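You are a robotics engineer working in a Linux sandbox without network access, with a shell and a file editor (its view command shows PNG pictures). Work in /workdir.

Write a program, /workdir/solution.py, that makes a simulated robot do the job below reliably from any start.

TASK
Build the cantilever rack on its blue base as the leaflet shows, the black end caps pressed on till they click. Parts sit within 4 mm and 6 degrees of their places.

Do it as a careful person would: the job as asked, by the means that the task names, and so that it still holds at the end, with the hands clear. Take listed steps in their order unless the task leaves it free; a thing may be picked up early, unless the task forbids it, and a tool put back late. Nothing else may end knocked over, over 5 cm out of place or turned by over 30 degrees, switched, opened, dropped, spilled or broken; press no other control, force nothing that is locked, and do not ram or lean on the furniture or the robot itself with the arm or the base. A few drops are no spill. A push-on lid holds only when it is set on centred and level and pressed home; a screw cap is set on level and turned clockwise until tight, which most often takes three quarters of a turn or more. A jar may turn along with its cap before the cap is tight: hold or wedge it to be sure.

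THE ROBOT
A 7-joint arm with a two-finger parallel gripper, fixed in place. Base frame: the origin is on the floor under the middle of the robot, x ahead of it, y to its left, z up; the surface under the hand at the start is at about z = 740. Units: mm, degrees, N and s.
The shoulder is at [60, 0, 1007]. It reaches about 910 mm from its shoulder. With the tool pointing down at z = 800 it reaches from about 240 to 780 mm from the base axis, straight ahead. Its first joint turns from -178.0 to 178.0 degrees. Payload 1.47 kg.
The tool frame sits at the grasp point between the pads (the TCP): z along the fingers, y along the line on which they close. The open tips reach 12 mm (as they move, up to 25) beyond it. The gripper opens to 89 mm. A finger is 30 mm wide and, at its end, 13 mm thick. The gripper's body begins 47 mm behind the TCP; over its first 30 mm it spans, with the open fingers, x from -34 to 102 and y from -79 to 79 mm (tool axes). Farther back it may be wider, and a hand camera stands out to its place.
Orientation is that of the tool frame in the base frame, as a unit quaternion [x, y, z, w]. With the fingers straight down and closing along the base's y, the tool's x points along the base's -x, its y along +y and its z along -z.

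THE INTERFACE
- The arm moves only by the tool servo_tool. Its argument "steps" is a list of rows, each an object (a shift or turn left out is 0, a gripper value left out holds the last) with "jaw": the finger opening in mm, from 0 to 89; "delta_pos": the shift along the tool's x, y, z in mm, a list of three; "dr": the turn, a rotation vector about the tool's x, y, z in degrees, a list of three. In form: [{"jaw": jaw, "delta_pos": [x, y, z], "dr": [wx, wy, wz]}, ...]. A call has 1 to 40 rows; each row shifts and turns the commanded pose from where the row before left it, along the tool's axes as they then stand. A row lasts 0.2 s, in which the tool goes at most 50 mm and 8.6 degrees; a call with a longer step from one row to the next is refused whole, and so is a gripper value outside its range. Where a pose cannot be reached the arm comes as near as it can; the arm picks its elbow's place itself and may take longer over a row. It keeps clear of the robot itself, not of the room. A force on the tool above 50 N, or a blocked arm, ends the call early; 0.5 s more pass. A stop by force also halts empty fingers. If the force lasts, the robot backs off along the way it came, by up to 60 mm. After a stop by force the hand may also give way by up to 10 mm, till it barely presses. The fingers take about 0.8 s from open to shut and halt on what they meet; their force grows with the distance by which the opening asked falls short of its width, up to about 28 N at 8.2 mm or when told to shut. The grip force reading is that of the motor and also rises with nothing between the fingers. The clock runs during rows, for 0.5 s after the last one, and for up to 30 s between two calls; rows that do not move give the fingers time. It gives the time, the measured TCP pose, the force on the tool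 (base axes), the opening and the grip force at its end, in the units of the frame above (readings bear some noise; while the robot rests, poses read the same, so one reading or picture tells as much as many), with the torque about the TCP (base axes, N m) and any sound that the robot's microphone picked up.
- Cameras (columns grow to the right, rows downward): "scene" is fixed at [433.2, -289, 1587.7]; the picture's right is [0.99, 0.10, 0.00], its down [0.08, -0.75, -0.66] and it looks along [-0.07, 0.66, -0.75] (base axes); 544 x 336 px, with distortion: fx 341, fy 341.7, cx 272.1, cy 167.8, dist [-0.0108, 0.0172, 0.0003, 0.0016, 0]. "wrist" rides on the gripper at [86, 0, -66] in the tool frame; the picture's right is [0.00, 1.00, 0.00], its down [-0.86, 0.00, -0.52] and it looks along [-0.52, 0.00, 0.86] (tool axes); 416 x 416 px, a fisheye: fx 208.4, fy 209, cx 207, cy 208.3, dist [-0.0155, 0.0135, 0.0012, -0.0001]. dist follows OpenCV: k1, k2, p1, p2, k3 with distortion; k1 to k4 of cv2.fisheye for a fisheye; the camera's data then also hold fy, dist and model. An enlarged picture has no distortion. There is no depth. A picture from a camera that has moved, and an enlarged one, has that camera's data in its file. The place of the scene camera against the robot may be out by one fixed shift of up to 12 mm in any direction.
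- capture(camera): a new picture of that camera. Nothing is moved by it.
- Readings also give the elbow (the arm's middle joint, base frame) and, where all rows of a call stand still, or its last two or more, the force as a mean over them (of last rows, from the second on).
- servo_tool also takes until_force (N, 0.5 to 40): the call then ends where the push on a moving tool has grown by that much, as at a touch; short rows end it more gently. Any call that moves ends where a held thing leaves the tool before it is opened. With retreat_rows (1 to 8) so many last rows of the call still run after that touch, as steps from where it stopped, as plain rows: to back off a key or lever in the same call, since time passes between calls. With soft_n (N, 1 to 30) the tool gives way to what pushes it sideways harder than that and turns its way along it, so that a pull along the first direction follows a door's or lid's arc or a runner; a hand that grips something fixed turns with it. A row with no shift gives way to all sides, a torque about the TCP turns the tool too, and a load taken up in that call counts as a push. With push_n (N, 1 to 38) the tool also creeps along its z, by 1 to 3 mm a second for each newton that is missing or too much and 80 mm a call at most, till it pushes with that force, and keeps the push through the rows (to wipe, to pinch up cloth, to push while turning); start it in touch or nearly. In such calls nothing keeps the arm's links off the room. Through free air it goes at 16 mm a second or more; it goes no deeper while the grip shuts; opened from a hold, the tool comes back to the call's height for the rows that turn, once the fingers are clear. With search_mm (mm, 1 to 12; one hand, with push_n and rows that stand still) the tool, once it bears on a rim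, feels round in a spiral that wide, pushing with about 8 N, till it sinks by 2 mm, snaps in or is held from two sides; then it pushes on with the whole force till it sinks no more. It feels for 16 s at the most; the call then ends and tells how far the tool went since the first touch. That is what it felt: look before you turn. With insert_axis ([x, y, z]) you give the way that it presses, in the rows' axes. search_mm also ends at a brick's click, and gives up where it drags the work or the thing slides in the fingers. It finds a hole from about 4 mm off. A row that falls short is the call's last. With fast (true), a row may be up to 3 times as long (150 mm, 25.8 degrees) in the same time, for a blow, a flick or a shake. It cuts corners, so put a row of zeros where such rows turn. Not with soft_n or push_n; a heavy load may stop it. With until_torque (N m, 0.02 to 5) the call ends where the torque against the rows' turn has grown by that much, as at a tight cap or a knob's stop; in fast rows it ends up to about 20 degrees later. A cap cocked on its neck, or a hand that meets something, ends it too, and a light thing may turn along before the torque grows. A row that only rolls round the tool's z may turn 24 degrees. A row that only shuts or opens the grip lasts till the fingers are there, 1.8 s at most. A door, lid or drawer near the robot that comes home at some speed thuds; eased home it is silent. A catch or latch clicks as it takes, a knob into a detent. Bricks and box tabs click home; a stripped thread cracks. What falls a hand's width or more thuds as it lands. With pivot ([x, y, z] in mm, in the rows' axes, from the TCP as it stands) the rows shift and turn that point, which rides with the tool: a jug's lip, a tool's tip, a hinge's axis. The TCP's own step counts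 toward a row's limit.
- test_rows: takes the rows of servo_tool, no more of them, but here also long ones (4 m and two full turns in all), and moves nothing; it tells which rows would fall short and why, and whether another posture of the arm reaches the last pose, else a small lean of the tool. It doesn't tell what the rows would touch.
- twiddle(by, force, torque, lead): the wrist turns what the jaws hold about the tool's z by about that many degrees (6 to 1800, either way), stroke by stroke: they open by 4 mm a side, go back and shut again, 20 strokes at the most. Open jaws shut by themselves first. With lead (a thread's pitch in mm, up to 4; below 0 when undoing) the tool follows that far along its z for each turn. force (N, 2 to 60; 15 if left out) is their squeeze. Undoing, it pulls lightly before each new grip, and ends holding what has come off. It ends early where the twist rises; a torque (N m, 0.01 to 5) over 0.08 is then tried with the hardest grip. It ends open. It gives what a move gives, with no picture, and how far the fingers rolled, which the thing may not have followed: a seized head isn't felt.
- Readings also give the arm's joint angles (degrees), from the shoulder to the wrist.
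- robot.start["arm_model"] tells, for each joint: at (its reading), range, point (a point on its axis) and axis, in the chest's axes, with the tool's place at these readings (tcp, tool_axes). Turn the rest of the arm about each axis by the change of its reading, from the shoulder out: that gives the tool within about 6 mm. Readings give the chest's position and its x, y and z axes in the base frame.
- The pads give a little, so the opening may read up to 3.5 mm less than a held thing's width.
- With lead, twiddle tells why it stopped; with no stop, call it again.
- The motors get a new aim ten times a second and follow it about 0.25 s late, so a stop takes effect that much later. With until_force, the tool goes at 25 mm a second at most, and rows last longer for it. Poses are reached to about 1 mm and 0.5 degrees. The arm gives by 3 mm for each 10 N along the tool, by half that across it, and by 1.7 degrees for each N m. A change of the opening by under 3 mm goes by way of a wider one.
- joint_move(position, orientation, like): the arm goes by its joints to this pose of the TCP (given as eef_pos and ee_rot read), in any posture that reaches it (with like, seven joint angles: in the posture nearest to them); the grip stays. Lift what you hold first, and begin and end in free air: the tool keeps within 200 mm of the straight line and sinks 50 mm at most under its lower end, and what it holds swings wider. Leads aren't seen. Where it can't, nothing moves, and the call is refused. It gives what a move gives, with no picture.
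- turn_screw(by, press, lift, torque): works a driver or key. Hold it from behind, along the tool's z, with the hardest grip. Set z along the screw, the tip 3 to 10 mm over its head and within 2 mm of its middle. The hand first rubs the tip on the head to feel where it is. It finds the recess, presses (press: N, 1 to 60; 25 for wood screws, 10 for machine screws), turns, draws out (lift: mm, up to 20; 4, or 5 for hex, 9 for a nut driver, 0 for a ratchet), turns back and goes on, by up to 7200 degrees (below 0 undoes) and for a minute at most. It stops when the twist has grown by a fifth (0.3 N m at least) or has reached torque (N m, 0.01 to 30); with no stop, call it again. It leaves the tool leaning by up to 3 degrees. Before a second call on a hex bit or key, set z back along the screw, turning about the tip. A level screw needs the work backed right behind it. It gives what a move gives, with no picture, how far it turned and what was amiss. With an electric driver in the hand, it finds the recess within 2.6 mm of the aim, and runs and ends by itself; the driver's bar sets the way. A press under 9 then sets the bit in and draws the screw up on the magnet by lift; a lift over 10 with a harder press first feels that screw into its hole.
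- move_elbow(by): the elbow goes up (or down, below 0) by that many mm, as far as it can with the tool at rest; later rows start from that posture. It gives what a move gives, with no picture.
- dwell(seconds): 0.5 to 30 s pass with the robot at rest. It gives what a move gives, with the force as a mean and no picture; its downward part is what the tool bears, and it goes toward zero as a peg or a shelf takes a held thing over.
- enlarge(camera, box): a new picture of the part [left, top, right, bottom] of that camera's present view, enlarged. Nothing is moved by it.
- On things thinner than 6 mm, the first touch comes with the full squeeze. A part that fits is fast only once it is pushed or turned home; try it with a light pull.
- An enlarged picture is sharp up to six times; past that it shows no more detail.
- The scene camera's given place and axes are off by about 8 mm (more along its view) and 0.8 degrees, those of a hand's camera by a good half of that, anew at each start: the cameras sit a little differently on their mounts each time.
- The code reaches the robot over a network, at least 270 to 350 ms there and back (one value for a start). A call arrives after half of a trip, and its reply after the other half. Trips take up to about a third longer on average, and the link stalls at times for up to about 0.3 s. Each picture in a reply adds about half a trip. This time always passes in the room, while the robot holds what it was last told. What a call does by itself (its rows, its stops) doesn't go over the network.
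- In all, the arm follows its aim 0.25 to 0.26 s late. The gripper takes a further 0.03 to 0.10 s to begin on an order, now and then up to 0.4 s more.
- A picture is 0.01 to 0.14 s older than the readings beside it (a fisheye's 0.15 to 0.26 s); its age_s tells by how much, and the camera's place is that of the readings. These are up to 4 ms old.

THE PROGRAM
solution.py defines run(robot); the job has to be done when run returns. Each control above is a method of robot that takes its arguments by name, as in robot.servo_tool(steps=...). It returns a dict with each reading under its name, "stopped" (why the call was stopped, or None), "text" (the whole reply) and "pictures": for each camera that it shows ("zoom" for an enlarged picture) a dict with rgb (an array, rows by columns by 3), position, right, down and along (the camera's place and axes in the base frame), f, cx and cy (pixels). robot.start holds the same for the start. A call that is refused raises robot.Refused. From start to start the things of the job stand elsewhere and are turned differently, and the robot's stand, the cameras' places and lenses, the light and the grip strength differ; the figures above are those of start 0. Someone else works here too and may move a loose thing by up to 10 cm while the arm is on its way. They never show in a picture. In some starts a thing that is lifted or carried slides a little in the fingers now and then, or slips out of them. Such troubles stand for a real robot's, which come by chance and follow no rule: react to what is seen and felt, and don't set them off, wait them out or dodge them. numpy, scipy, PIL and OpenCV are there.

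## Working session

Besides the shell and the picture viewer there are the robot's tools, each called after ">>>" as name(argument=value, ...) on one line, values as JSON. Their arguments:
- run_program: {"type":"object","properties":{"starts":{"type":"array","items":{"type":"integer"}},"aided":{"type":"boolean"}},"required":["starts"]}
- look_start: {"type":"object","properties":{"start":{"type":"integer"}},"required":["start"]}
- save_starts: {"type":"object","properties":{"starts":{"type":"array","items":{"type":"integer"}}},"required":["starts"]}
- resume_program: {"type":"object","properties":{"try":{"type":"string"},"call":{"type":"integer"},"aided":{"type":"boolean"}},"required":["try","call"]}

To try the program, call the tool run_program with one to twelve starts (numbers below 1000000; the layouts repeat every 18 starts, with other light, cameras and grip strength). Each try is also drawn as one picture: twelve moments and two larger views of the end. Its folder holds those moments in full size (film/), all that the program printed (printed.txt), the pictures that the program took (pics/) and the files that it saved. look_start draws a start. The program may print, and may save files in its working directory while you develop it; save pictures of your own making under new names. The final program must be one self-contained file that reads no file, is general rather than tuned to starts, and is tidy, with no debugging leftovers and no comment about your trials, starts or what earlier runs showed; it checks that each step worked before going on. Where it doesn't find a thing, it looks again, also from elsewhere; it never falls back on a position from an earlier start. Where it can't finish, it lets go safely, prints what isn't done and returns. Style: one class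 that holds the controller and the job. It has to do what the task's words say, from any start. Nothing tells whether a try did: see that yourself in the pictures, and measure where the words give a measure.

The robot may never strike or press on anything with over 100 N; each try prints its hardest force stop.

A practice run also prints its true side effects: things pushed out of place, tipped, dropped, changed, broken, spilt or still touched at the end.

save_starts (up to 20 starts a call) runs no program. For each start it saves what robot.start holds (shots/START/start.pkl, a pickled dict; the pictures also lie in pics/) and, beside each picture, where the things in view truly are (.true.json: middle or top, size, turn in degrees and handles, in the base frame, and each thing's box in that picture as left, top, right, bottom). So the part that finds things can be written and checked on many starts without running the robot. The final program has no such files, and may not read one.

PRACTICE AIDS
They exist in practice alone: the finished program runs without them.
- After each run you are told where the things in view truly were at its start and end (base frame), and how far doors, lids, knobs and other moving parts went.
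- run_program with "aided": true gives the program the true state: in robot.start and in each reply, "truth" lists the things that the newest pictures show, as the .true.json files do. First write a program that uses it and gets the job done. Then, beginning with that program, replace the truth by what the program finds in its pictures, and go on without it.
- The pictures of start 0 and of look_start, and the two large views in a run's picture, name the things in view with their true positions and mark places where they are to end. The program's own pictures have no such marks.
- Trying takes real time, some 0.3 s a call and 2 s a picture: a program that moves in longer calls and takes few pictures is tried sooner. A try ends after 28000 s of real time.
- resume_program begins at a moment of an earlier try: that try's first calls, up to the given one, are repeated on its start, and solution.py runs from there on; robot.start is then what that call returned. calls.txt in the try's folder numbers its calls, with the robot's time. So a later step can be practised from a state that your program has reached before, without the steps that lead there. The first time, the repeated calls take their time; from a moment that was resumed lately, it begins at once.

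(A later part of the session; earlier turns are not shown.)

```bash
cd /workdir/dev/src; cat a_geometry.py b_shapes.py c_robot.py
```

```text
"""Build the cantilever rack on its base, in the order of the leaflet.

The wrist camera finds every part, holder and obstacle by fitting its known shape to the pictures. Each
part is then gripped in a way that suits its place in the rack (it is set down and gripped anew where it
lies badly), measured in the fingers, and fed into its place by sight and feel.

Lengths are in mm, angles in degrees and forces in N. A pose is a 4 x 4 matrix; so is a box, which maps the
cube from -1 to 1 to the space that it fills.
"""
from itertools import product
from types import SimpleNamespace

import cv2
import numpy as np
from scipy.linalg import block_diag
from scipy.sparse.csgraph import dijkstra
from scipy.spatial import ConvexHull
from scipy.spatial.transform import Rotation

TABLE_Z = 740.0
SHOULDER = np.array([60.0, 0.0, 1007.0])
UP = np.array([0.0, 0.0, 1.0])
CORNERS = np.array(list(product((-1.0, 1.0), repeat=3)))


# ---------------------------------------------------------------- poses and boxes

def frame(rotation=np.eye(3), position=(0, 0, 0)):
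    pose = np.eye(4)
    pose[:3, :3], pose[:3, 3] = rotation, position
    return pose


def shift(x=0.0, y=0.0, z=0.0):
    return frame(position=(x, y, z))


def turn(x=0.0, y=0.0, z=0.0):
    """The pose that turns by this rotation vector."""
    return frame(cv2.Rodrigues(np.radians([x, y, z], dtype=float))[0])


def inverse(pose):
    return np.linalg.inv(pose)


def moved(pose, points):
    return points @ np.swapaxes(pose[..., :3, :3], -1, -2) + pose[..., None, :3, 3]


def unit(vectors):
    return vectors / (np.linalg.norm(vectors, axis=-1, keepdims=True) + 1e-9)


def difference(a, b):
    """The shift and the rotation vector that take pose a to pose b, in the axes of a."""
    step = inverse(a) @ b
    return np.r_[step[:3, 3], Rotation.from_matrix(step[:3, :3]).as_rotvec(degrees=True)]


def stepped(pose, step):
    return pose @ shift(*step[:3]) @ turn(*step[3:])


def levelled(pose):
    """The same place and heading, flat on the table."""
    return shift(*pose[:2, 3], TABLE_Z) @ turn(z=np.degrees(np.arctan2(pose[1, 0], pose[0, 0])))


def azimuth(point):
    return np.degrees(np.arctan2(point[..., 1] - SHOULDER[1], point[..., 0] - SHOULDER[0]))


def radius(point):
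    return np.linalg.norm(point[..., :2] - SHOULDER[:2], axis=-1)


def box(x, y, z):
    """The box that spans these ranges; a single number stands for a range about zero."""
    spans = np.array([(-s, s) if np.isscalar(s) else s for s in (x, y, z)], float)
    return frame(np.diag(np.ptp(spans, axis=1) / 2), spans.mean(1))


def halves(boxes):
    return np.linalg.norm(boxes[..., :3, :3], axis=-2)


def box_distance(points, boxes):
    """How far each point is from each box (points by boxes); below zero inside."""
    size = halves(boxes)
    axes = boxes[:, :3, :3] / size[:, None]
    local = points @ axes.transpose(1, 0, 2).reshape(3, -1)
    out = np.abs(local.reshape(len(points), -1, 3) - np.einsum('mi,mij->mj', boxes[:, :3, 3], axes)) - size
    return np.linalg.norm(np.maximum(out, 0), axis=2) + np.minimum(out.max(2), 0)


def box_gaps(first, second):
    """The gap between the boxes of each pair, by separating axes; below zero where they overlap."""
    a, b = halves(first), halves(second)
    axes = np.swapaxes(first[:, :3, :3] / a[:, None], 1, 2)
    r = axes @ (second[:, :3, :3] / b[:, None])
    t = np.einsum('nij,nj->ni', axes, second[:, :3, 3] - first[:, :3, 3])
    q = np.abs(r)
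    gap = np.maximum((np.abs(t) - a - np.einsum('nij,nj->ni', q, b)).max(1),
                     (np.abs(np.einsum('ni,nij->nj', t, r)) - b - np.einsum('ni,nij->nj', a, q)).max(1))
    after, before = [1, 2, 0], [2, 0, 1]
    across = (np.abs(t[:, before, None] * r[:, after] - t[:, after, None] * r[:, before])
              - a[:, after, None] * q[:, before] - a[:, before, None] * q[:, after]
              - b[:, None, after] * q[:, :, before] - b[:, None, before] * q[:, :, after])
    length = np.sqrt(np.maximum(1 - r * r, 1e-9))
    return np.maximum(gap, np.where(length > 0.05, across / length, -np.inf).max((1, 2)))


def clearance(bodies, obstacles, enough):
    """The least gap between each body (a row of boxes) and the obstacles, or enough if it is wider."""
    result = np.full(len(bodies), float(enough))
    if len(bodies) == 0 or len(obstacles) == 0:
        return result
    flat = bodies.reshape(-1, 4, 4)
    centres, reach = flat[:, :3, 3], np.linalg.norm(halves(flat), axis=1) + enough
    low, high = (centres - reach[:, None]).min(0), (centres + reach[:, None]).max(0)
    extent = np.abs(obstacles[:, :3, :3]).sum(2)
    obstacles = obstacles[((obstacles[:, :3, 3] + extent > low) & (obstacles[:, :3, 3] - extent < high)).all(1)]
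    for start in range(0, len(flat) if len(obstacles) else 0, 4000):
        some = slice(start, start + 4000)
        i, j = np.nonzero(box_distance(centres[some], obstacles) < reach[some, None])
        np.minimum.at(result, (i + start) // bodies.shape[1], box_gaps(flat[i + start], obstacles[j]))
    return result


def ray_hits(origin, targets, boxes):
    """How far the ray towards each target goes before it enters each box (targets by boxes)."""
    local = inverse(boxes).astype(np.float32)
    start = local[:, :3, :3] @ origin.astype(np.float32) + local[:, :3, 3]
    pace = local[:, :3, :3] @ unit(targets - origin).T.astype(np.float32)
    pace[np.abs(pace) < 1e-9] = 1e-9
    middle, half = -start[..., None] / pace, 1 / np.abs(pace)
    enter, leave = (middle - half).max(1), (middle + half).min(1)
    return np.where((enter < leave) & (enter > 0), enter, np.inf).T


# ---------------------------------------------------------------- the things of the job

GREY, BLUE, GREEN, ORANGE, YELLOW, BLACK, WOOD, OTHER, PRINT, HIDDEN, CLAIMED = range(11)


def piece(colour, x, y, z, bevel=(0, 0), rounding=0.0, circular=False):
    """A convex piece: a box or an upright cylinder, with rounded edges or a bevel below and above."""
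    bounds = box(x, y, z)
    size = halves(bounds) - rounding
    angles = np.arange(12) * np.pi / 6
    ring = 1.02 * np.c_[np.cos(angles), np.sin(angles)] if circular else CORNERS[::2, :2]
    levels = {(-size[2], bevel[0]), (bevel[0] - size[2], 0), (size[2] - bevel[1], 0), (size[2], bevel[1])}
    vertices = np.vstack([np.c_[ring * (size[:2] - inset), np.full(len(ring), h)] for h, inset in levels])
    return SimpleNamespace(colour=colour, box=bounds, rounding=rounding, vertices=vertices + bounds[:3, 3])


def shape(pieces, spacing, count=1, blunt=0.05):
    """Points along the edges, on the faces and inside of a thing, by which it is matched to pictures."""
    boxes = np.array([p.box for p in pieces])
    edges, faces = [], []
    random = np.random.default_rng(0)
    for number, part in enumerate(pieces):
        hull = ConvexHull(part.vertices)
        for corners, neighbours, plane in zip(hull.points[hull.simplices], hull.neighbors, hull.equations):
            area = np.linalg.norm(np.cross(corners[1] - corners[0], corners[2] - corners[0])) / 2
            mix = random.dirichlet((1, 1, 1), int(np.ceil(area / (1.5 * spacing) ** 2)))
            faces += [np.r_[m @ corners, plane[:3], area / len(mix), number] for m in mix]
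            for k, other in enumerate(hull.equations[neighbours]):
                if plane[:3] @ other[:3] < 0.999 and tuple(plane) < tuple(other):
                    a, b = corners[k - 1], corners[k - 2]
                    n = max(1, round(np.linalg.norm(b - a) / spacing))
                    edges += [np.r_[a + (b - a) * (i + 0.5) / n, unit(b - a), plane[:3], other[:3], number]
                              for i in range(n)]
    edges, faces = np.array(edges), np.array(faces)
    colours = np.array([p.colour for p in pieces])
    volumes = halves(boxes).prod(1) * (colours == colours[0])
    owners = random.choice(len(pieces), 400, p=volumes ** 0.7 / (volumes ** 0.7).sum())
    inside = moved(boxes[owners], random.uniform(-0.7, 0.7, (400, 1, 3)))[:, 0]
    corners = moved(boxes, CORNERS).reshape(-1, 3)
    return SimpleNamespace(
        count=count, blunt=blunt, boxes=boxes, colours=colours, corners=corners, inside=inside,
        vertices=np.vstack([p.vertices for p in pieces]), rounding=np.array([p.rounding for p in pieces]),
        centre=volumes @ boxes[:, :3, 3] / volumes.sum(), reach=np.linalg.norm(corners, axis=1).max(),
        edge=edges[:, :3], tangent=edges[:, 3:6], sides=edges[:, 6:12].reshape(-1, 2, 3),
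        edge_piece=edges[:, 12].astype(int),
        face=faces[:, :3], normal=faces[:, 3:6], area=faces[:, 6], face_piece=faces[:, 7].astype(int))


SPIGOTS = (-90, 90)
FRONT_POCKETS = (-80, -2, 76)
BACK_POCKETS = (-60, 40)
SHAPES = {
    'base': shape([piece(BLUE, (x - 16, x + 16), 80, (0, 22), rounding=1.5) for x in SPIGOTS]
                  + [piece(BLUE, 76, (y - 12.5, y + 12.5), (0, 21.3), rounding=1.5) for y in (-50, 50)]
                  + [piece(GREY, (x - 10, x + 10), (40, 60), (22, 62), bevel=(0, 2)) for x in SPIGOTS], 7),
    'upright': shape([piece(BLUE, 12.5, 12.5, 120)]
                     + [piece(GREY, 12, (-23, -12.5), (z - 26, z)) for z in FRONT_POCKETS]
                     + [piece(GREY, 12, (12.5, 23), (z - 26, z)) for z in BACK_POCKETS], 5, count=2),
    'tie': shape([piece(GREEN, 100, 7.5, (5.5, 20.5))]
                 + [piece(GREEN, (x - 8, x + 8), (-7.5, -1.5), (-20.5, 5.5), bevel=(1.5, 0)) for x in SPIGOTS],
                 4, count=2, blunt=0.24),
    'arm': shape([piece(ORANGE, 10, (-49, 49), (3, 23)),
                  piece(ORANGE, 8, (43, 49), (-23, 3), bevel=(1.5, 0))], 3, count=6, blunt=0.17),
    'pin': shape([piece(YELLOW, 7, 7, (-3, 19), bevel=(0, 1.5), circular=True),
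                  piece(YELLOW, 4, 4, (-19, -3), bevel=(1.5, 0), circular=True)], 2.5, count=6),
    'cap': shape([piece(BLACK, 12.5, 12.5, (-2.5, 9.5), bevel=(0, 2)),
                  piece(BLACK, 10, 10, (-9.5, -2.5), bevel=(1, 0))], 2.5, count=2),
    'arm holder': shape([piece(WOOD, 85, 135, (0, 8))]
                        + [piece(WOOD, 85, (y - 4, y + 4), (8, 36.5)) for y in (-77.2, -29.2, 57.8, 105.8)], 9),
    'tie holder': shape([piece(WOOD, 70, 48, (0, 8))]
                        + [piece(WOOD, (x - 5, x + 5), 48, (8, 27.5)) for x in (-55, 55)], 6),
    'upright holder': shape([piece(WOOD, 85, 45, (0, 18))]
                            + [piece(WOOD, (x - 9, x + 9), 9, (18, 36)) for x in (-42, 42)], 6),
    'pin holder': shape([piece(WOOD, 65, 45, (0, 22))], 6),
    'leaflet': shape([piece(PRINT, 210, (0, 297), (-3, 0))], 12),
}
LEAFLET_LEAN = shift(z=5) @ turn(x=60)
LEAFLET_BACK = inverse(LEAFLET_LEAN) @ np.array([box(210, (30 * k + 10, 190), (0, 52 * k + 10)) for k in range(1, 5)])
HOLDERS = ('arm holder', 'upright holder', 'tie holder', 'pin holder')
PARTS = ('upright', 'tie', 'arm', 'pin', 'cap')


# ---------------------------------------------------------------- the robot

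JOINT_POINTS = np.array([[60, 0, 1007], [60, 0, 1007], [60, 0, 1300], [112.5, 0, 1300],
                         [35, 0, 1642.5], [35, 0, 1642.5], [-41, 0, 1739.5]])
TOOL_AT_ZERO = shift(-41, 0, 1889.25) @ turn(z=180)
JOINT_LOW = np.array([-175, -116, -175, -3, -175, -95, -175.0])
JOINT_HIGH = np.array([175, 118, 175, 171, 175, 178, 175.0])
LINKS = ((2, box((5, 165), 70, (1130, 1355))), (3, box((15, 162), (-120, 0), (1250, 1430))),
         (3, box((-12, 82), 47, (1350, 1530))), (4, box((-8, 78), (-108, 0), (1500, 1686))),
         (4, box((-8, 78), (0, 66), (1580, 1686))), (5, box((-84, 35), 48, (1595, 1712))))
POLE = box((-121, -69), (149, 201), (TABLE_Z, 1900))
COLUMN = box((-5, 125), 65, (TABLE_Z, 1070))
TABLE = box(600, 350, (0, 2 * TABLE_Z))
GROUND = box(1500, 1500, (TABLE_Z - 200, TABLE_Z))
CAMERA = shift(86.4, 0, -66.3) @ turn(y=-31.165) @ turn(z=90)
HAND = np.array([box(25, 51, (-75, -47)), box(38, 50, (-155, -75)), box(6, 80, (-90, -45)),
                 box((-54, -30), 17, (-122, -85)), shift(91, 0, -83) @ turn(y=-31) @ box(12.5, 12.5, 12.5),
                 shift(57, 0, -110) @ turn(y=-33) @ box(30, 5, 5), box(52, 52, (-190, -155))])
WIDE_OPEN = 88.0


def fingertip(gap):
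    """How far the fingers reach beyond the tool's origin at this opening."""
    return np.sqrt(55 ** 2 - (gap / 2 - 9) ** 2) - 29.7


def fingers(gap, stroke=0.0):
    """The boxes of both fingers in the tool's frame, from the tips back, as they shut by this stroke."""
    tip = max(fingertip(gap), fingertip(gap - stroke))
    steps = ((7.5, 10, 0), (12, 25, 10), (17, 42, 25), (31, 72, 42))
    return np.array([box(16, sorted((side * (gap - stroke) / 2, side * (gap / 2 + thick))), (tip - back, tip - front))
                     for thick, back, front in steps for side in (-1, 1)])


def link_poses(joints):
    """For each row of joint angles, how each of the seven links has moved from the zero posture."""
    angles = np.radians(joints)
    steps = np.tile(np.eye(4), (len(joints), 7, 1, 1))
    for k in range(7):
        i, j = (2, 0) if k % 2 else (0, 1)
        steps[:, k, i, i] = steps[:, k, j, j] = np.cos(angles[:, k])
        steps[:, k, j, i] = np.sin(angles[:, k])
        steps[:, k, i, j] = -steps[:, k, j, i]
        steps[:, k, :3, 3] = JOINT_POINTS[k] - steps[:, k, :3, :3] @ JOINT_POINTS[k]
        if k:
            steps[:, k] = steps[:, k - 1] @ steps[:, k]
    return steps


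def tool_poses(joints):
    return link_poses(joints)[:, 6] @ TOOL_AT_ZERO


def link_boxes(joints):
    links = link_poses(joints)
    return np.stack([links[:, k] @ bounds for k, bounds in LINKS], axis=1)


def solve_joints(targets, joints, rounds=14):
    """Joint angles for these tool poses near the given ones, and whether each pose is reached."""
    joints = np.array(joints, float)
    freedom = np.array([1, 1, 0.15, 1, 1, 1, 1])
    for _ in range(rounds):
        links = link_poses(joints)
        tool = links[:, 6] @ TOOL_AT_ZERO
        twist = np.cross(tool[:, :3, :3], targets[:, :3, :3], axis=1).sum(2) / 2
        error = np.c_[targets[:, :3, 3] - tool[:, :3, 3], 200 * twist]
        axes = np.stack([links[:, k, :3, 1 if k % 2 else 2] for k in range(7)], axis=1)
        pivots = np.einsum('nkij,kj->nki', links[:, :, :3, :3], JOINT_POINTS) + links[:, :, :3, 3]
        jacobian = np.concatenate([np.cross(axes, tool[:, None, :3, 3] - pivots), 200 * axes], axis=2)
        jacobian *= freedom[:, None]
        square = np.swapaxes(jacobian, 1, 2) @ jacobian + 30 * np.eye(6)
        step = np.degrees(jacobian @ np.linalg.solve(square, error[..., None]))[..., 0] * freedom
        joints += step * np.minimum(1, 25 / (np.abs(step).max(1, keepdims=True) + 1e-9))
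    error = tool_poses(joints) - targets
    joints[:, ::2] = (joints[:, ::2] + 180) % 360 - 180
    return joints, (np.abs(error[:, :3, 3]).max(1) < 0.5) & (np.abs(error[:, :3, :3]).max((1, 2)) < 0.005)


def first_guess(targets, swing):
    """Rough joint angles for tool poses, with the elbow swung aside."""
    joints = np.zeros((len(targets), 7))
    wrist = targets[:, :3, 3] - 247 * targets[:, :3, 2]
    offset = -76 * unit(np.cross(targets[:, :3, 2], turn(z=90)[:3, :3].dot((wrist - SHOULDER).T).T))
    for _ in range(3):
        centre = wrist - offset
        span = np.clip(np.linalg.norm(centre - SHOULDER, axis=1), 120, 640)
        joints[:, 3] = 180 - np.degrees(np.arccos((297.7 ** 2 + 351.2 ** 2 - span ** 2) / (2 * 297.7 * 351.2))) + 22.9
        joints[:, [0, 1, 4, 5, 6]], joints[:, 2] = 0, swing
        reach = moved(link_poses(joints)[:, 3], JOINT_POINTS[4:5])[:, 0] - SHOULDER
        rise = np.clip((centre[:, 2] - SHOULDER[2]) / np.hypot(reach[:, 0], reach[:, 2]), -1, 1)
        joints[:, 1] = np.degrees(np.arccos(rise) - np.arctan2(reach[:, 0], reach[:, 2]))
        joints[:, 0] = azimuth(centre) - azimuth(moved(link_poses(joints)[:, 3], JOINT_POINTS[4:5])[:, 0])
        r = np.swapaxes(link_poses(joints)[:, 3, :3, :3], 1, 2) @ targets[:, :3, :3] @ TOOL_AT_ZERO[:3, :3].T
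        joints[:, 4] = np.degrees(np.arctan2(r[:, 1, 2], r[:, 0, 2]))
        joints[:, 5] = np.degrees(np.arccos(np.clip(r[:, 2, 2], -1, 1)))
        joints[:, 6] = np.degrees(np.arctan2(r[:, 2, 1], -r[:, 2, 0]))
        offset = -76 * link_poses(joints)[:, 5, :3, 0]
    return joints


def awkwardness(joints):
    """A cost for postures near the joints' limits or near a straight elbow or wrist; infinite too near."""
    spare = np.minimum(joints - JOINT_LOW, JOINT_HIGH - joints).min(1)
    cost = (np.maximum(30 - spare, 0) / 12) ** 2 + (np.maximum(55 - joints[:, 3], 0) / 15) ** 2
    cost += (np.maximum(22 - joints[:, 5], 0) / 12) ** 2 + (joints[:, 2] / 45) ** 2
    cost += (np.maximum(-35 - joints[:, 1], 0) / 15) ** 2 + (joints[:, 4] / 150) ** 2
    return np.where((spare > 7) & (joints[:, 3] > 30) & (joints[:, 5] > 4), cost, np.inf)


def postures(targets):
    """The most comfortable joint angles for each tool pose, and their cost."""
    best, cost = np.zeros((len(targets), 7)), np.full(len(targets), np.inf)
    reachable = np.linalg.norm(targets[:, :3, 3] - 247 * targets[:, :3, 2] - SHOULDER, axis=1) < 725
    for swing in (0, 20, -20, 40, -40, 60, -60):
        todo = np.flatnonzero(reachable & (cost > 0.5 + (swing / 45) ** 2))
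        if len(todo):
            joints, reached = solve_joints(targets[todo], first_guess(targets[todo], swing), 10)
            price = np.where(reached, awkwardness(joints), np.inf)
            price += np.maximum(45 - clearance(link_boxes(joints), POLE[None], 45), 0) / 5
            better = price < cost[todo]
            best[todo[better]], cost[todo[better]] = joints[better], price[better]
    return best, cost
```

```bash
cd /workdir/dev/src; cat d_vision.py e_grasps.py f_class.py
```

```text
# ---------------------------------------------------------------- pictures

def table_colour(rgb, guess, tolerance):
    """The colour of the grey table in this picture: that of the pixels with nearly the tint of the guess."""
    pixels = cv2.blur(rgb, (3, 3))[::3, ::3].reshape(-1, 3)
    light = pixels / guess
    alike = (np.ptp(light, axis=1) < tolerance * light.mean(1)) & (light.mean(1) > 0.6)
    return np.median(pixels[alike], axis=0) if alike.mean() > 0.06 else guess


def colour_labels(rgb, grey):
    """The colour of each pixel. Hues are taken in linear light, where glare doesn't change them."""
    smooth = cv2.GaussianBlur(rgb.astype(np.float32), (0, 0), 0.6)
    light = smooth / grey.astype(np.float32)
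    hue = (cv2.cvtColor(light ** 2.2, cv2.COLOR_RGB2HSV)[..., 0] + 20) % 360 - 20
    value, chroma = light.max(2), np.ptp(light, axis=2)
    pure = chroma / (value + 1e-6)
    bluish = cv2.GaussianBlur(light[..., 2] - light[..., 1], (0, 0), 1.2) > 0.025 * value + 0.003
    label = np.full(hue.shape, OTHER, np.uint8)
    label[pure < 0.16] = GREY
    dark = ((value < 0.45) & (chroma < 0.07)) | ((value < 0.85) & (pure < 0.16) & bluish)
    label[dark | ((cv2.morphologyEx(np.uint8(dark), cv2.MORPH_CLOSE, np.ones((3, 3))) > 0) & (value < 0.7))] = BLACK
    label[(hue > 222) & (hue < 250) & (pure > 0.24) & (chroma > 0.055)] = BLUE
    label[(hue > 90) & (hue < 150) & (pure > 0.22) & (chroma > 0.04)] = GREEN
    warm = (hue < 68) & (pure > 0.16) & (chroma > 0.1)
    label[warm] = WOOD
    label[warm & (hue > 45 - 18 * pure) & ((pure > 0.36) | (hue > 56)) & (value > 0.4)] = YELLOW
    label[warm & (pure > 0.3) & (hue < np.where(smooth[..., 0] > 247, 26, 4.5 + 12.5 * value))] = ORANGE
    return label


def project(view, eye, points):
    """The pixels at which a camera with the pose eye shows these points, and their depths."""
    local = (points - eye[:3, 3]) @ eye[:3, :3]
    depth = np.maximum(local[..., 2], 1.0)
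    return local[..., :2] / depth[..., None] * view.f + view.centre, depth


def labels_at(label, pixels):
    index = np.rint(pixels).astype(int)
    x, y = index[..., 0], index[..., 1]
    inside = (x >= 0) & (y >= 0) & (x < label.shape[1]) & (y < label.shape[0])
    return np.where(inside, label.ravel()[np.where(inside, y * label.shape[1] + x, 0)], HIDDEN)


def spread_over(view, eye, image, corner, pitch, size):
    """What a picture shows at each point of a grid (x, y, z); zero where the point is out of sight."""
    lens = np.array([[view.f, 0, view.centre[0]], [0, view.f, view.centre[1]], [0, 0, 1]])
    grid = lens @ (inverse(eye) @ frame(np.diag(pitch), corner))[:3]
    flat = grid[2, 0] * np.arange(size[0])[:, None] + grid[2, 1] * np.arange(size[1])
    layers = np.zeros((size[2], size[0], size[1], *image.shape[2:]), np.float32)
    for k, layer in enumerate(layers):
        plane = np.c_[grid[:, 1], grid[:, 0], grid[:, 3] + k * grid[:, 2]]
        cv2.warpPerspective(image, plane, (size[1], size[0]), layer, cv2.INTER_LINEAR | cv2.WARP_INVERSE_MAP)
        if flat.min() + plane[2, 2] < 20:
            layer[flat + plane[2, 2] < 20] = 0
    return np.moveaxis(layers, 0, 2)


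def outline_mask(view, eye, boxes, grow):
    """The pixels that these boxes cover when they are grown by so many mm."""
    mask = np.zeros(view.label.shape, np.uint8)
    pixels, depth = project(view, eye, moved(boxes, CORNERS * (1 + grow / halves(boxes))[:, None]))
    for corners in pixels[depth.min(1) > 5]:
        cv2.fillConvexPoly(mask, cv2.convexHull(np.rint(corners).astype(np.int32)), 1)
    return mask > 0


def votes_for(colour):
    """How strongly a pixel with each label speaks for or against a thing of this colour."""
    votes = np.full(CLAIMED + 1, -0.15)
    votes[[GREY, OTHER, PRINT, WOOD, BLACK, HIDDEN, CLAIMED]] = -1, -0.7, -1, -0.5, -0.4, 0, 0
    votes[colour] = 0.3 if colour == GREY else 1
    if colour == GREY:
        votes[[BLUE, BLACK, OTHER, WOOD]] = -1, 0, 0, -0.2
    return votes


VOTES = np.array([votes_for(colour) for colour in range(PRINT + 1)])
TABLE_VOTES = np.array([1, 0.5, 1, 1, 0, -1, 0, -1.5, 0, 0, 0])
TAPS = np.arange(-10, 11)
LAGS = TAPS[:, None] - TAPS[4:-4]
SLOPE = (LAGS * np.exp(-LAGS ** 2 / 4.5) / 4.3).astype(np.float32)
STEP = (-np.sign(LAGS) * (np.abs(LAGS) <= 4) / 4).astype(np.float32)


def find_edges(view, pixels, pace, colour, sense):
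    """Search across edges, six paces either way, for where a colour ends (sense 1), begins (-1) or is shaded (0).

    Gives how many paces off each edge lies, whether there is one, and whether another part covers the spot.
    """
    grid = (pixels[:, None] + pace[:, None] * TAPS[:, None]).astype(np.float32)
    tone = np.swapaxes(cv2.remap(view.tone, grid, None, cv2.INTER_LINEAR), 1, 2)
    slope = tone @ SLOPE
    slope = np.linalg.norm(slope - 0.6 * slope.mean(1, keepdims=True), axis=1)
    labels = cv2.remap(view.label, grid, None, cv2.INTER_NEAREST)
    within = labels == colour[:, None]
    covered = ((labels >= BLUE) & (labels <= YELLOW) & ~within)[:, 5:11].mean(1) > 0.6
    change = np.where(sense[:, None] == 0, 1, np.clip(within @ STEP * sense[:, None], 0, 1))
    rows = np.arange(len(pixels))
    best = (slope * (0.05 + change) * np.exp(-(TAPS[4:-4] / 9) ** 2)).argmax(1).clip(1, 11)
    for _ in range(2):
        best = (best + slope[rows[:, None], best[:, None] + (-1, 0, 1)].argmax(1) - 1).clip(1, 11)
    a, b, c = (slope[rows, best + k] for k in (-1, 0, 1))
    found = (b >= np.maximum(a, c)) & (change[rows, best] > 0.2) & ((sense != 0) | (b > 0.025 * tone.mean((1, 2))))
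    return best - 6 + np.clip((a - c) / np.minimum(2 * (a - 2 * b + c), -1e-9), -1, 1), found, covered


def match_edges(form, eye, view, reach, others):
    """Look for the outline of a shape within reach of where it should be.

    The camera's pose eye and the other things (boxes, colours) are given in the shape's frame. For each
    visible point of the outline this gives its place, its outward direction, how far out the picture shows
    it, whether it does, the size of a pixel there, and a weight that is lower where no colour changes.
    """
    origin = eye[:3, 3]
    facing = np.einsum('nkj,nj->nk', form.sides, origin - form.edge)
    on = np.flatnonzero(facing[:, 0] * facing[:, 1] < 0)
    out = unit(np.cross(form.tangent[on], form.edge[on] - origin))
    out *= np.sign(np.einsum('nj,nkj->n', out, form.sides[on]))[:, None]
    owner = form.edge_piece[on]
    points = form.edge[on] + out * form.rounding[owner, None]
    pixels, depth = project(view, eye, points)
    keep = (depth > 20) & (pixels > 6).all(1) & (pixels < np.array(view.label.shape[::-1]) - 7).all(1)
    points, out, owner, pixels = points[keep], out[keep], owner[keep], pixels[keep]
    if len(points) == 0:
        return points, out, np.zeros(0), np.zeros(0, bool), np.zeros(0), np.zeros(0)
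    across = project(view, eye, points + out)[0] - pixels
    grain = 1 / np.linalg.norm(across, axis=1)
    boxes, colours = np.concatenate([form.boxes, others[0]]), np.concatenate([form.colours, others[1]])
    aside = out * np.maximum(0.8, 1.3 * grain)[:, None]
    hits = ray_hits(origin, np.vstack([points - aside, points + aside]), boxes).reshape(2, len(points), -1)
    hits[:, np.arange(len(points)), owner] = np.inf
    nearest = hits.min(2) - np.linalg.norm(points - origin, axis=1)
    own, beyond = colours[owner], np.where(np.isfinite(nearest[1]), colours[hits[1].argmin(1)], GREY)
    sense = np.where(own == GREY, -1 * (beyond == BLUE), beyond != own)
    keep = (nearest[0] > -2.5) & (nearest[1] > np.where(sense == 0, 4, -6)) & ((sense != 0) | (reach <= 4))
    if not keep.any():
        return points[keep], out[keep], np.zeros(0), np.zeros(0, bool), np.zeros(0), np.zeros(0)
    pace = np.maximum(reach / 6, grain[keep] / 2)
    offset, found, covered = find_edges(view, pixels[keep], across[keep] * pace[:, None],
                                        np.where(own == GREY, beyond, own)[keep], sense[keep])
    weight = np.where(sense[keep] == 0, 0.4, 1) * np.where(covered, 0.1, 1)
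    return points[keep], out[keep], offset * pace, found, grain[keep], weight


def match_faces(form, eye, view, label, others):
    """The visible area of a shape, the part of it that has the right colour, and the sum of its votes."""
    origin = eye[:3, 3]
    area = form.area * np.einsum('nj,nj->n', form.normal, unit(origin - form.face))
    seen = labels_at(label, project(view, eye, form.face)[0])
    on = np.flatnonzero((area > 0) & (seen != HIDDEN))
    if len(on) == 0:
        return np.zeros(3)
    hits = ray_hits(origin, form.face[on], np.concatenate([form.boxes, others[0]]))
    hits[np.arange(len(on)), form.face_piece[on]] = np.inf
    on = on[hits.min(1) > np.linalg.norm(form.face[on] - origin, axis=1) - 1.5]
    colour = form.colours[form.face_piece[on]]
    painted = colour != GREY
    return np.array([painted, painted & (seen[on] == colour), VOTES[colour, seen[on]]]) @ area[on]


def edge_maps(view):
    """How clearly a picture shows a level edge at each pixel, and how clearly an upright one."""
    light, maps = np.log(view.tone + 0.02), []
    for axis, way in enumerate((1, -1)):
        smooth = cv2.GaussianBlur(light, (0, 0), **dict(zip(('sigmaX', 'sigmaY'), (2.5, 0.8)[::way])))
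        slope = np.linalg.norm(np.gradient(smooth, axis=axis), axis=2)
        ridge = np.maximum(slope - cv2.blur(slope, (1, 11)[::way]), 0)
        maps.append(ridge / (cv2.dilate(ridge, np.ones((11, 1)[::way], np.uint8)) + 0.02))
    return maps


def unhidden(form, origins, points):
    """Whether each of these points of a shape can be seen from each origin (origins by points)."""
    pace, free = 1 / (np.float32(origins[:, None] - points) + 1e-6), True
    for bounds in form.boxes:
        middle, half = np.float32(bounds[:3, 3] - points) * pace, np.float32(halves(bounds) - 1.6) * np.abs(pace)
        enter = np.maximum.reduce(np.moveaxis(middle - half, 2, 0).copy())
        leave = np.minimum.reduce(np.moveaxis(middle + half, 2, 0).copy())
        free = free & ((enter > leave) | (enter < 0))
    return free


def grip_merits(form, view, poses, maps, tolerance):
    """How well a picture bears out each of many poses of a held part in the camera's frame.

    The maps tell of level and upright edges, of the part's colour, and of what the hand leaves in sight.
    Creases count as well as the outline, and level edges count double, since they show how the part has slid.
    """
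    origins = inverse(poses)[:, :3, 3]

    def pixels(points):
        return np.float32(project(view, np.eye(4), moved(poses, points))[0])

    def sample(image, where):
        return cv2.remap(image, where, None, cv2.INTER_LINEAR)

    def mean(weights, values):
        return (weights * values).sum(1) / (weights.sum(1) + weights[0].sum() + 20) * 2

    level = np.abs(form.tangent @ poses[0, 0, :3]) > 0.7
    on = np.flatnonzero(level | (np.arange(len(level)) % 3 == 0))
    sides, points = form.sides[on], form.edge[on] - form.blunt * form.sides[on].sum(1)
    facing = np.einsum('mkj,nj->knm', sides, origins) > np.einsum('mkj,mj->km', sides, points)[:, None]
    shown = (facing[0] ^ facing[1]) | (facing[0] & ((sides[:, 0] * sides[:, 1]).sum(1) < 0.5))
    where = pixels(points)
    length = np.minimum(np.linalg.norm(pixels(points + form.tangent[on]) - where, axis=2) * 100 / view.f, 1.5)
    window = np.ones((2 * int(tolerance * view.f / 100) + 1,) * 2, np.uint8)
    found = np.where(level[on], *(sample(cv2.dilate(image, window), where) for image in maps[:2]))
    merit = mean(shown * unhidden(form, origins, points) * sample(maps[3], where) * length * (3 + 3 * level[on]),
                 found - 0.25)
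    on = np.flatnonzero(form.colours[form.face_piece] != GREY)[::len(form.face) // 300 + 1]
    rays, where = origins[:, None] - form.face[on], pixels(form.face[on])
    square = np.maximum(np.einsum('mj,nmj->nm', form.normal[on], unit(rays)), 0)
    area = square * form.area[on] * unhidden(form, origins, form.face[on]) * 1e4 / (rays ** 2).sum(2)
    votes = sample(maps[2], where)
    return merit + 0.4 * mean(area * sample(maps[3], where), votes * np.where(votes < 0, np.minimum(2.5 * square, 1), 1))


def edge_rows(points, out):
    """How far each outline point moves outward for a step (shift, rotation vector) of its frame."""
    return np.c_[out, np.radians(np.cross(points, out))]


def firmness(spreads, about=np.eye(4)):
    """Rows that hold a pose to where it is, within these spreads of shift and turn in the frame about."""
    axes = about[:3, :3].T
    rows = np.r_[edge_rows(np.tile(about[:3, 3], (3, 1)), axes), np.c_[np.zeros((3, 3)), axes]]
    return rows / np.array(spreads, float)[:, None]


def robust_step(rows, offsets, weights, scales, holds, drift):
    """The step that best explains the offsets, paying little heed to those far beyond their scales.

    Outlines may show a little too wide or too narrow all round, so that is solved for as well.
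    """
    rows, holds, drift = np.c_[rows, np.ones(len(rows))], block_diag(holds, 1 / 0.3), np.r_[drift, 0]
    step = np.zeros(rows.shape[1])
    for widen in (2.0, 1.4, 1.0, 1.0):
        trust = weights / (1 + ((offsets - rows @ step) / (widen * scales)) ** 2)
        step = np.linalg.solve(rows.T @ (rows * trust[:, None]) + holds.T @ holds,
                               rows.T @ (offsets * trust) - holds.T @ holds @ drift)
    LASTD[0] = step[-1]
    return step[:-1]


# The frame of each part's main piece with z along its axis, the leans of that axis that are searched, and
# the turns that leave the main piece in the same space.
ROLLS = [turn(x=flip) @ turn(z=roll) for flip in (0, 180) for roll in (0, 90, 180, 270)]
SPINES = {'upright': (np.eye(4), (0, 80, 85, 90), ROLLS),
          'tie': (shift(z=13) @ turn(y=90), (0, 70, 78, 84, 90), ROLLS),
          'arm': (shift(z=13) @ turn(x=90), (0, 45, 60, 74, 82, 90), ROLLS),
          'pin': (shift(z=8), (0, 90), ROLLS[::4]),
          'cap': (shift(z=1), (0,), ROLLS[::4] + [roll @ turn(x=90) for roll in ROLLS[:4]])}
CELL = 6.0
DEBUG = lambda *a: None
LOG = print
TRUTH = SHOW = lambda *a: ""
LASTD = [0]
FLAT = firmness((30, 30, 0.3, 0.1, 0.1, 15))


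def leeway(kind, pose):
    """How firmly a first guess at a pose is held. A cap's outline tells too little of how it leans."""
    if kind not in PARTS:
        return FLAT
    lean = {'cap': 0.2, 'pin': 4}.get(kind, 15)
    return firmness((10, 10, 10, lean, lean, 15), frame(pose[:3, :3].T))



# ---------------------------------------------------------------- grasps, resting poses and places

PAD = np.array([(x, 0, z) for x in np.arange(-14, 15, 2.0) for z in np.arange(-12, 25, 2.0)])
PLAY = 9.0
DROP = 8.0
PINCH = shift(z=12)


def grasp_table(kind, weight, *ways):
    """Grasps of a part: the tool's pose in the part's frame, the width, the middle of the touch, and a cost.

    Each way gives the box that is gripped, a frame in it with the fingers closing along y, the stops along z
    at which the pads may end, and an extra cost. Across, the pads end at the box's middle, at its far side
    or past it.
    """
    form, rows = SHAPES[kind], []
    for piece, spine, stops, extra in ways:
        half, thick, _ = np.abs((inverse(spine) @ piece)[:3, :3]).sum(1)
        tip, poses = fingertip(2 * thick), []
        for angle, stop, side in product(range(0, 360, 15), stops, (0, 180)):
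            aside, along = np.round([np.sin(np.radians(angle)), np.cos(np.radians(angle))], 6)
            ends = np.array([0.5, half - 3]) - tip * abs(aside) - 16 * abs(along)
            z = stop - np.sign(along) * (tip * abs(along) + 16 * abs(aside))
            poses += [spine @ shift(x, 0, z) @ turn(y=angle) @ turn(z=side)
                      for x in np.unique(np.r_[np.sign(aside) * ends, -8 * aside])]
        poses = np.array(poses)
        pads = moved(poses, PAD)
        touch = (np.abs(moved(inverse(piece), pads)) < 1).all(2)
        area = 4 * touch.sum(1) + 1e-6
        middle = 4 * np.einsum('np,npj->nj', touch, pads) / area[:, None]
        spread = 4 * (np.linalg.norm(pads - middle[:, None], axis=2) * touch).sum(1) / area + 1e-6
        cost = extra + 250 / area + 0.1 * weight * np.linalg.norm(middle - form.centre, axis=1) / spread
        free = clearance(poses[:, None] @ fingers(2 * thick + 2), form.boxes, 1) > 0.5
        free &= (clearance(poses[:, None] @ HAND, form.boxes, 6) > 5) & (area > 110)
        rows.append((poses[free], np.full(free.sum(), 2 * thick), middle[free], cost[free]))
    return [np.concatenate(column) for column in zip(*rows)]


def across(kind, stops, rolls=(0, 90)):
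    return [(SHAPES[kind].boxes[0], SPINES[kind][0] @ turn(z=roll), stops, 0) for roll in rolls]


def over_pocket(top, side):
    return box(12, sorted((-12.5 * side, 23 * side)), (top - 26, top)), shift(0, 5.25 * side, top - 13), (-13, 13), 2


GRASPS = {'upright': grasp_table('upright', 4.3, *across('upright', (-95, -35, -10, 15, 35, 62, 82, 100)),
                                 over_pocket(FRONT_POCKETS[1], -1), over_pocket(BACK_POCKETS[1], 1)),
          'tie': grasp_table('tie', 1.4, *across('tie', 17.9 * np.arange(-4, 5))),
          'arm': grasp_table('arm', 1.2, *across('arm', range(-36, 37, 12)),
                             (SHAPES['arm'].boxes[1], shift(0, 46, -10), (-12, -6, 4, 10), 3),
                             (box(10, (39, 49), 23), shift(y=44) @ turn(x=90), (-12, -8, 0), 5)),
          'pin': grasp_table('pin', 0.3, *across('pin', (-16, -9, -4, 0, 9), (0,))),
          'cap': grasp_table('cap', 0.3, *across('cap', (-7.5, -1.7, 2.5, 6.7), (0,)))}
SYMMETRIES = {'pin': [turn(z=angle) for angle in range(0, 180, 15)], 'cap': [turn(), turn(z=90)]}

# The ways in which each part can be set down, with a cost for those in which it stands less safely.
RESTS = {'upright': ((turn(), 0), (turn(y=90), 0), (turn(y=-90), 0), (turn(x=90), 1), (turn(x=-90), 1)),
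         'tie': ((turn(x=90), 0), (turn(x=-90), 0), (turn(y=90), 2), (turn(y=-90), 2)),
         'arm': ((turn(x=15.6), 0), (turn(x=-90), 0), (turn(y=90), 0), (turn(y=-90), 0)),
         'pin': ((turn(), 1), (turn(y=90), 1)),
         'cap': ((turn(), 0), (turn(y=90), 1))}

# How deep each part goes into its place, and from where it comes to the mouth of that place.
DEPTHS = {'upright': 40, 'tie': 26, 'arm': 26, 'pin': 16, 'cap': 7}
TIPS = {'upright': (0, 0, -120), 'tie': (0, -4.5, -20.5), 'arm': (0, 46, -23), 'pin': (0, 0, -19), 'cap': (0, 0, -9.5)}
LEADS = {'upright': (0, 0, 30), 'tie': (0, 45, 15), 'arm': (0, -40, 0), 'pin': (0, 0, 25), 'cap': (0, 0, 25)}


class Record(SimpleNamespace):
    """Named values that are equal only to themselves."""
    __eq__, __ne__, __hash__ = object.__eq__, object.__ne__, object.__hash__


def Slot(kind, *seats):
    return Record(kind=kind, seats=seats, part=None, misses=0)


def leaflet_steps():
    """The places in the rack, step by step. Each is given by its poses in the frames of what bears it."""
    base = Slot('base')
    posts = [Slot('upright', (base, shift(x, 50, 142))) for x in SPIGOTS]
    steps = [[base], posts]
    steps += [[Slot('tie', *[(post, shift(-x, 20.5, z - 5.5)) for post, x in zip(posts, SPIGOTS)])] for z in BACK_POCKETS]
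    for z in FRONT_POCKETS:
        arms = [Slot('arm', (post, shift(0, -62, z - 3))) for post in posts]
        steps += [arms, [Slot('pin', (arm, shift(0, -39, 26))) for arm in arms]]
    return steps + [[Slot('cap', (post, shift(z=122.5))) for post in posts]]


def seat_of(slot):
    """The pose that a part has in this place."""
    poses = [(bearer.part.pose if bearer.part else seat_of(bearer)) @ seat for bearer, seat in slot.seats]
    if len(poses) == 1:
        return poses[0]
    mouths = [moved(pose, np.array([[x, -4.5, 0]]))[0] for pose, x in zip(poses, SPIGOTS)]
    along = unit(mouths[1] - mouths[0])
    back = unit(np.cross(poses[0][:3, 2] + poses[1][:3, 2], along))
    return frame(np.array([along, back, np.cross(along, back)]).T, np.mean(mouths, axis=0)) @ shift(y=4.5)


def rack_play(kind):
    """How firmly a part of the rack is held to its known pose: it can rock a little about its foot."""
    if kind == 'base':
        return firmness((2, 2, 0.2, 0.05, 0.05, 1))
    return firmness((0.4, 0.4, 0.4, 0.4, 0.4, 0.4), shift(*TIPS[kind]))


def way_in(kind, seat):
    """The shifts from its seat by which a part stands in the free air, at the mouth of its place, and home."""
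    mouth = np.array([0, 0, DEPTHS[kind] + 3.0])
    return np.array([mouth + LEADS[kind], mouth, 0 * mouth]) @ seat[:3, :3].T


def displaced(poses, shifts):
    """Each pose shifted by each of its shifts (poses by shifts)."""
    result = np.repeat(poses[:, None], shifts.shape[1], axis=1)
    result[..., :3, 3] += shifts
    return result


WAY_DOWN = np.array([60 * UP, 30 * UP, 0 * UP])


def slid(grip, slides):
    """The grips that come of these slides between the pads (x, y, z and a turn about y)."""
    steps = np.tile(np.eye(4), (len(slides), 1, 1))
    steps[:, :3, :3] = Rotation.from_rotvec(slides[:, 3:] * (0, 1, 0), degrees=True).as_matrix()
    steps[:, :3, 3] = slides[:, :3]
    return PINCH @ steps @ inverse(PINCH) @ grip


def standoff(tools):
    """Where the open hand stands before it goes in to a grasp, and after it has let go."""
    return shift(z=15) @ tools @ shift(z=-60)


class Stuck(Exception):
    """A move didn't work out; the job goes on from what is known then."""


class RackBuilder:
    """Sees, plans and builds."""

    def __init__(self, robot):
        self.robot = robot
        self.reading = robot.start
        self.tool = frame(Rotation.from_quat(self.reading['ee_rot']).as_matrix(), self.reading['eef_pos'])
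        self.bias = np.zeros(3)     # of the tool's readings against those of its camera
        self.resting = False
        self.heard = ''
        self.mount = CAMERA
        self.greys = []
        self.table = None
        self.things = []
        self.doubts = []            # spots at which things may not be as they are known
        self.reserved = np.array([box(1200, 1200, (TABLE_Z, 1005))])
        self.held = None
        self.grip = None            # the held part's pose in the tool's frame
        self.firm_grip = None       # that pose as it was when the part was taken or last slid
        self.width = 0.0
        self.errands = []           # parts to be set aside
        self.rejected = []          # spots at which a close look didn't bear out a part
        self.surveys = self.pushes = 0
        self.failed = {kind: [] for kind in PARTS}      # the grasps tried since a part of that kind last went home
        self.steps = leaflet_steps()
        self.random = np.random.default_rng(0)
```

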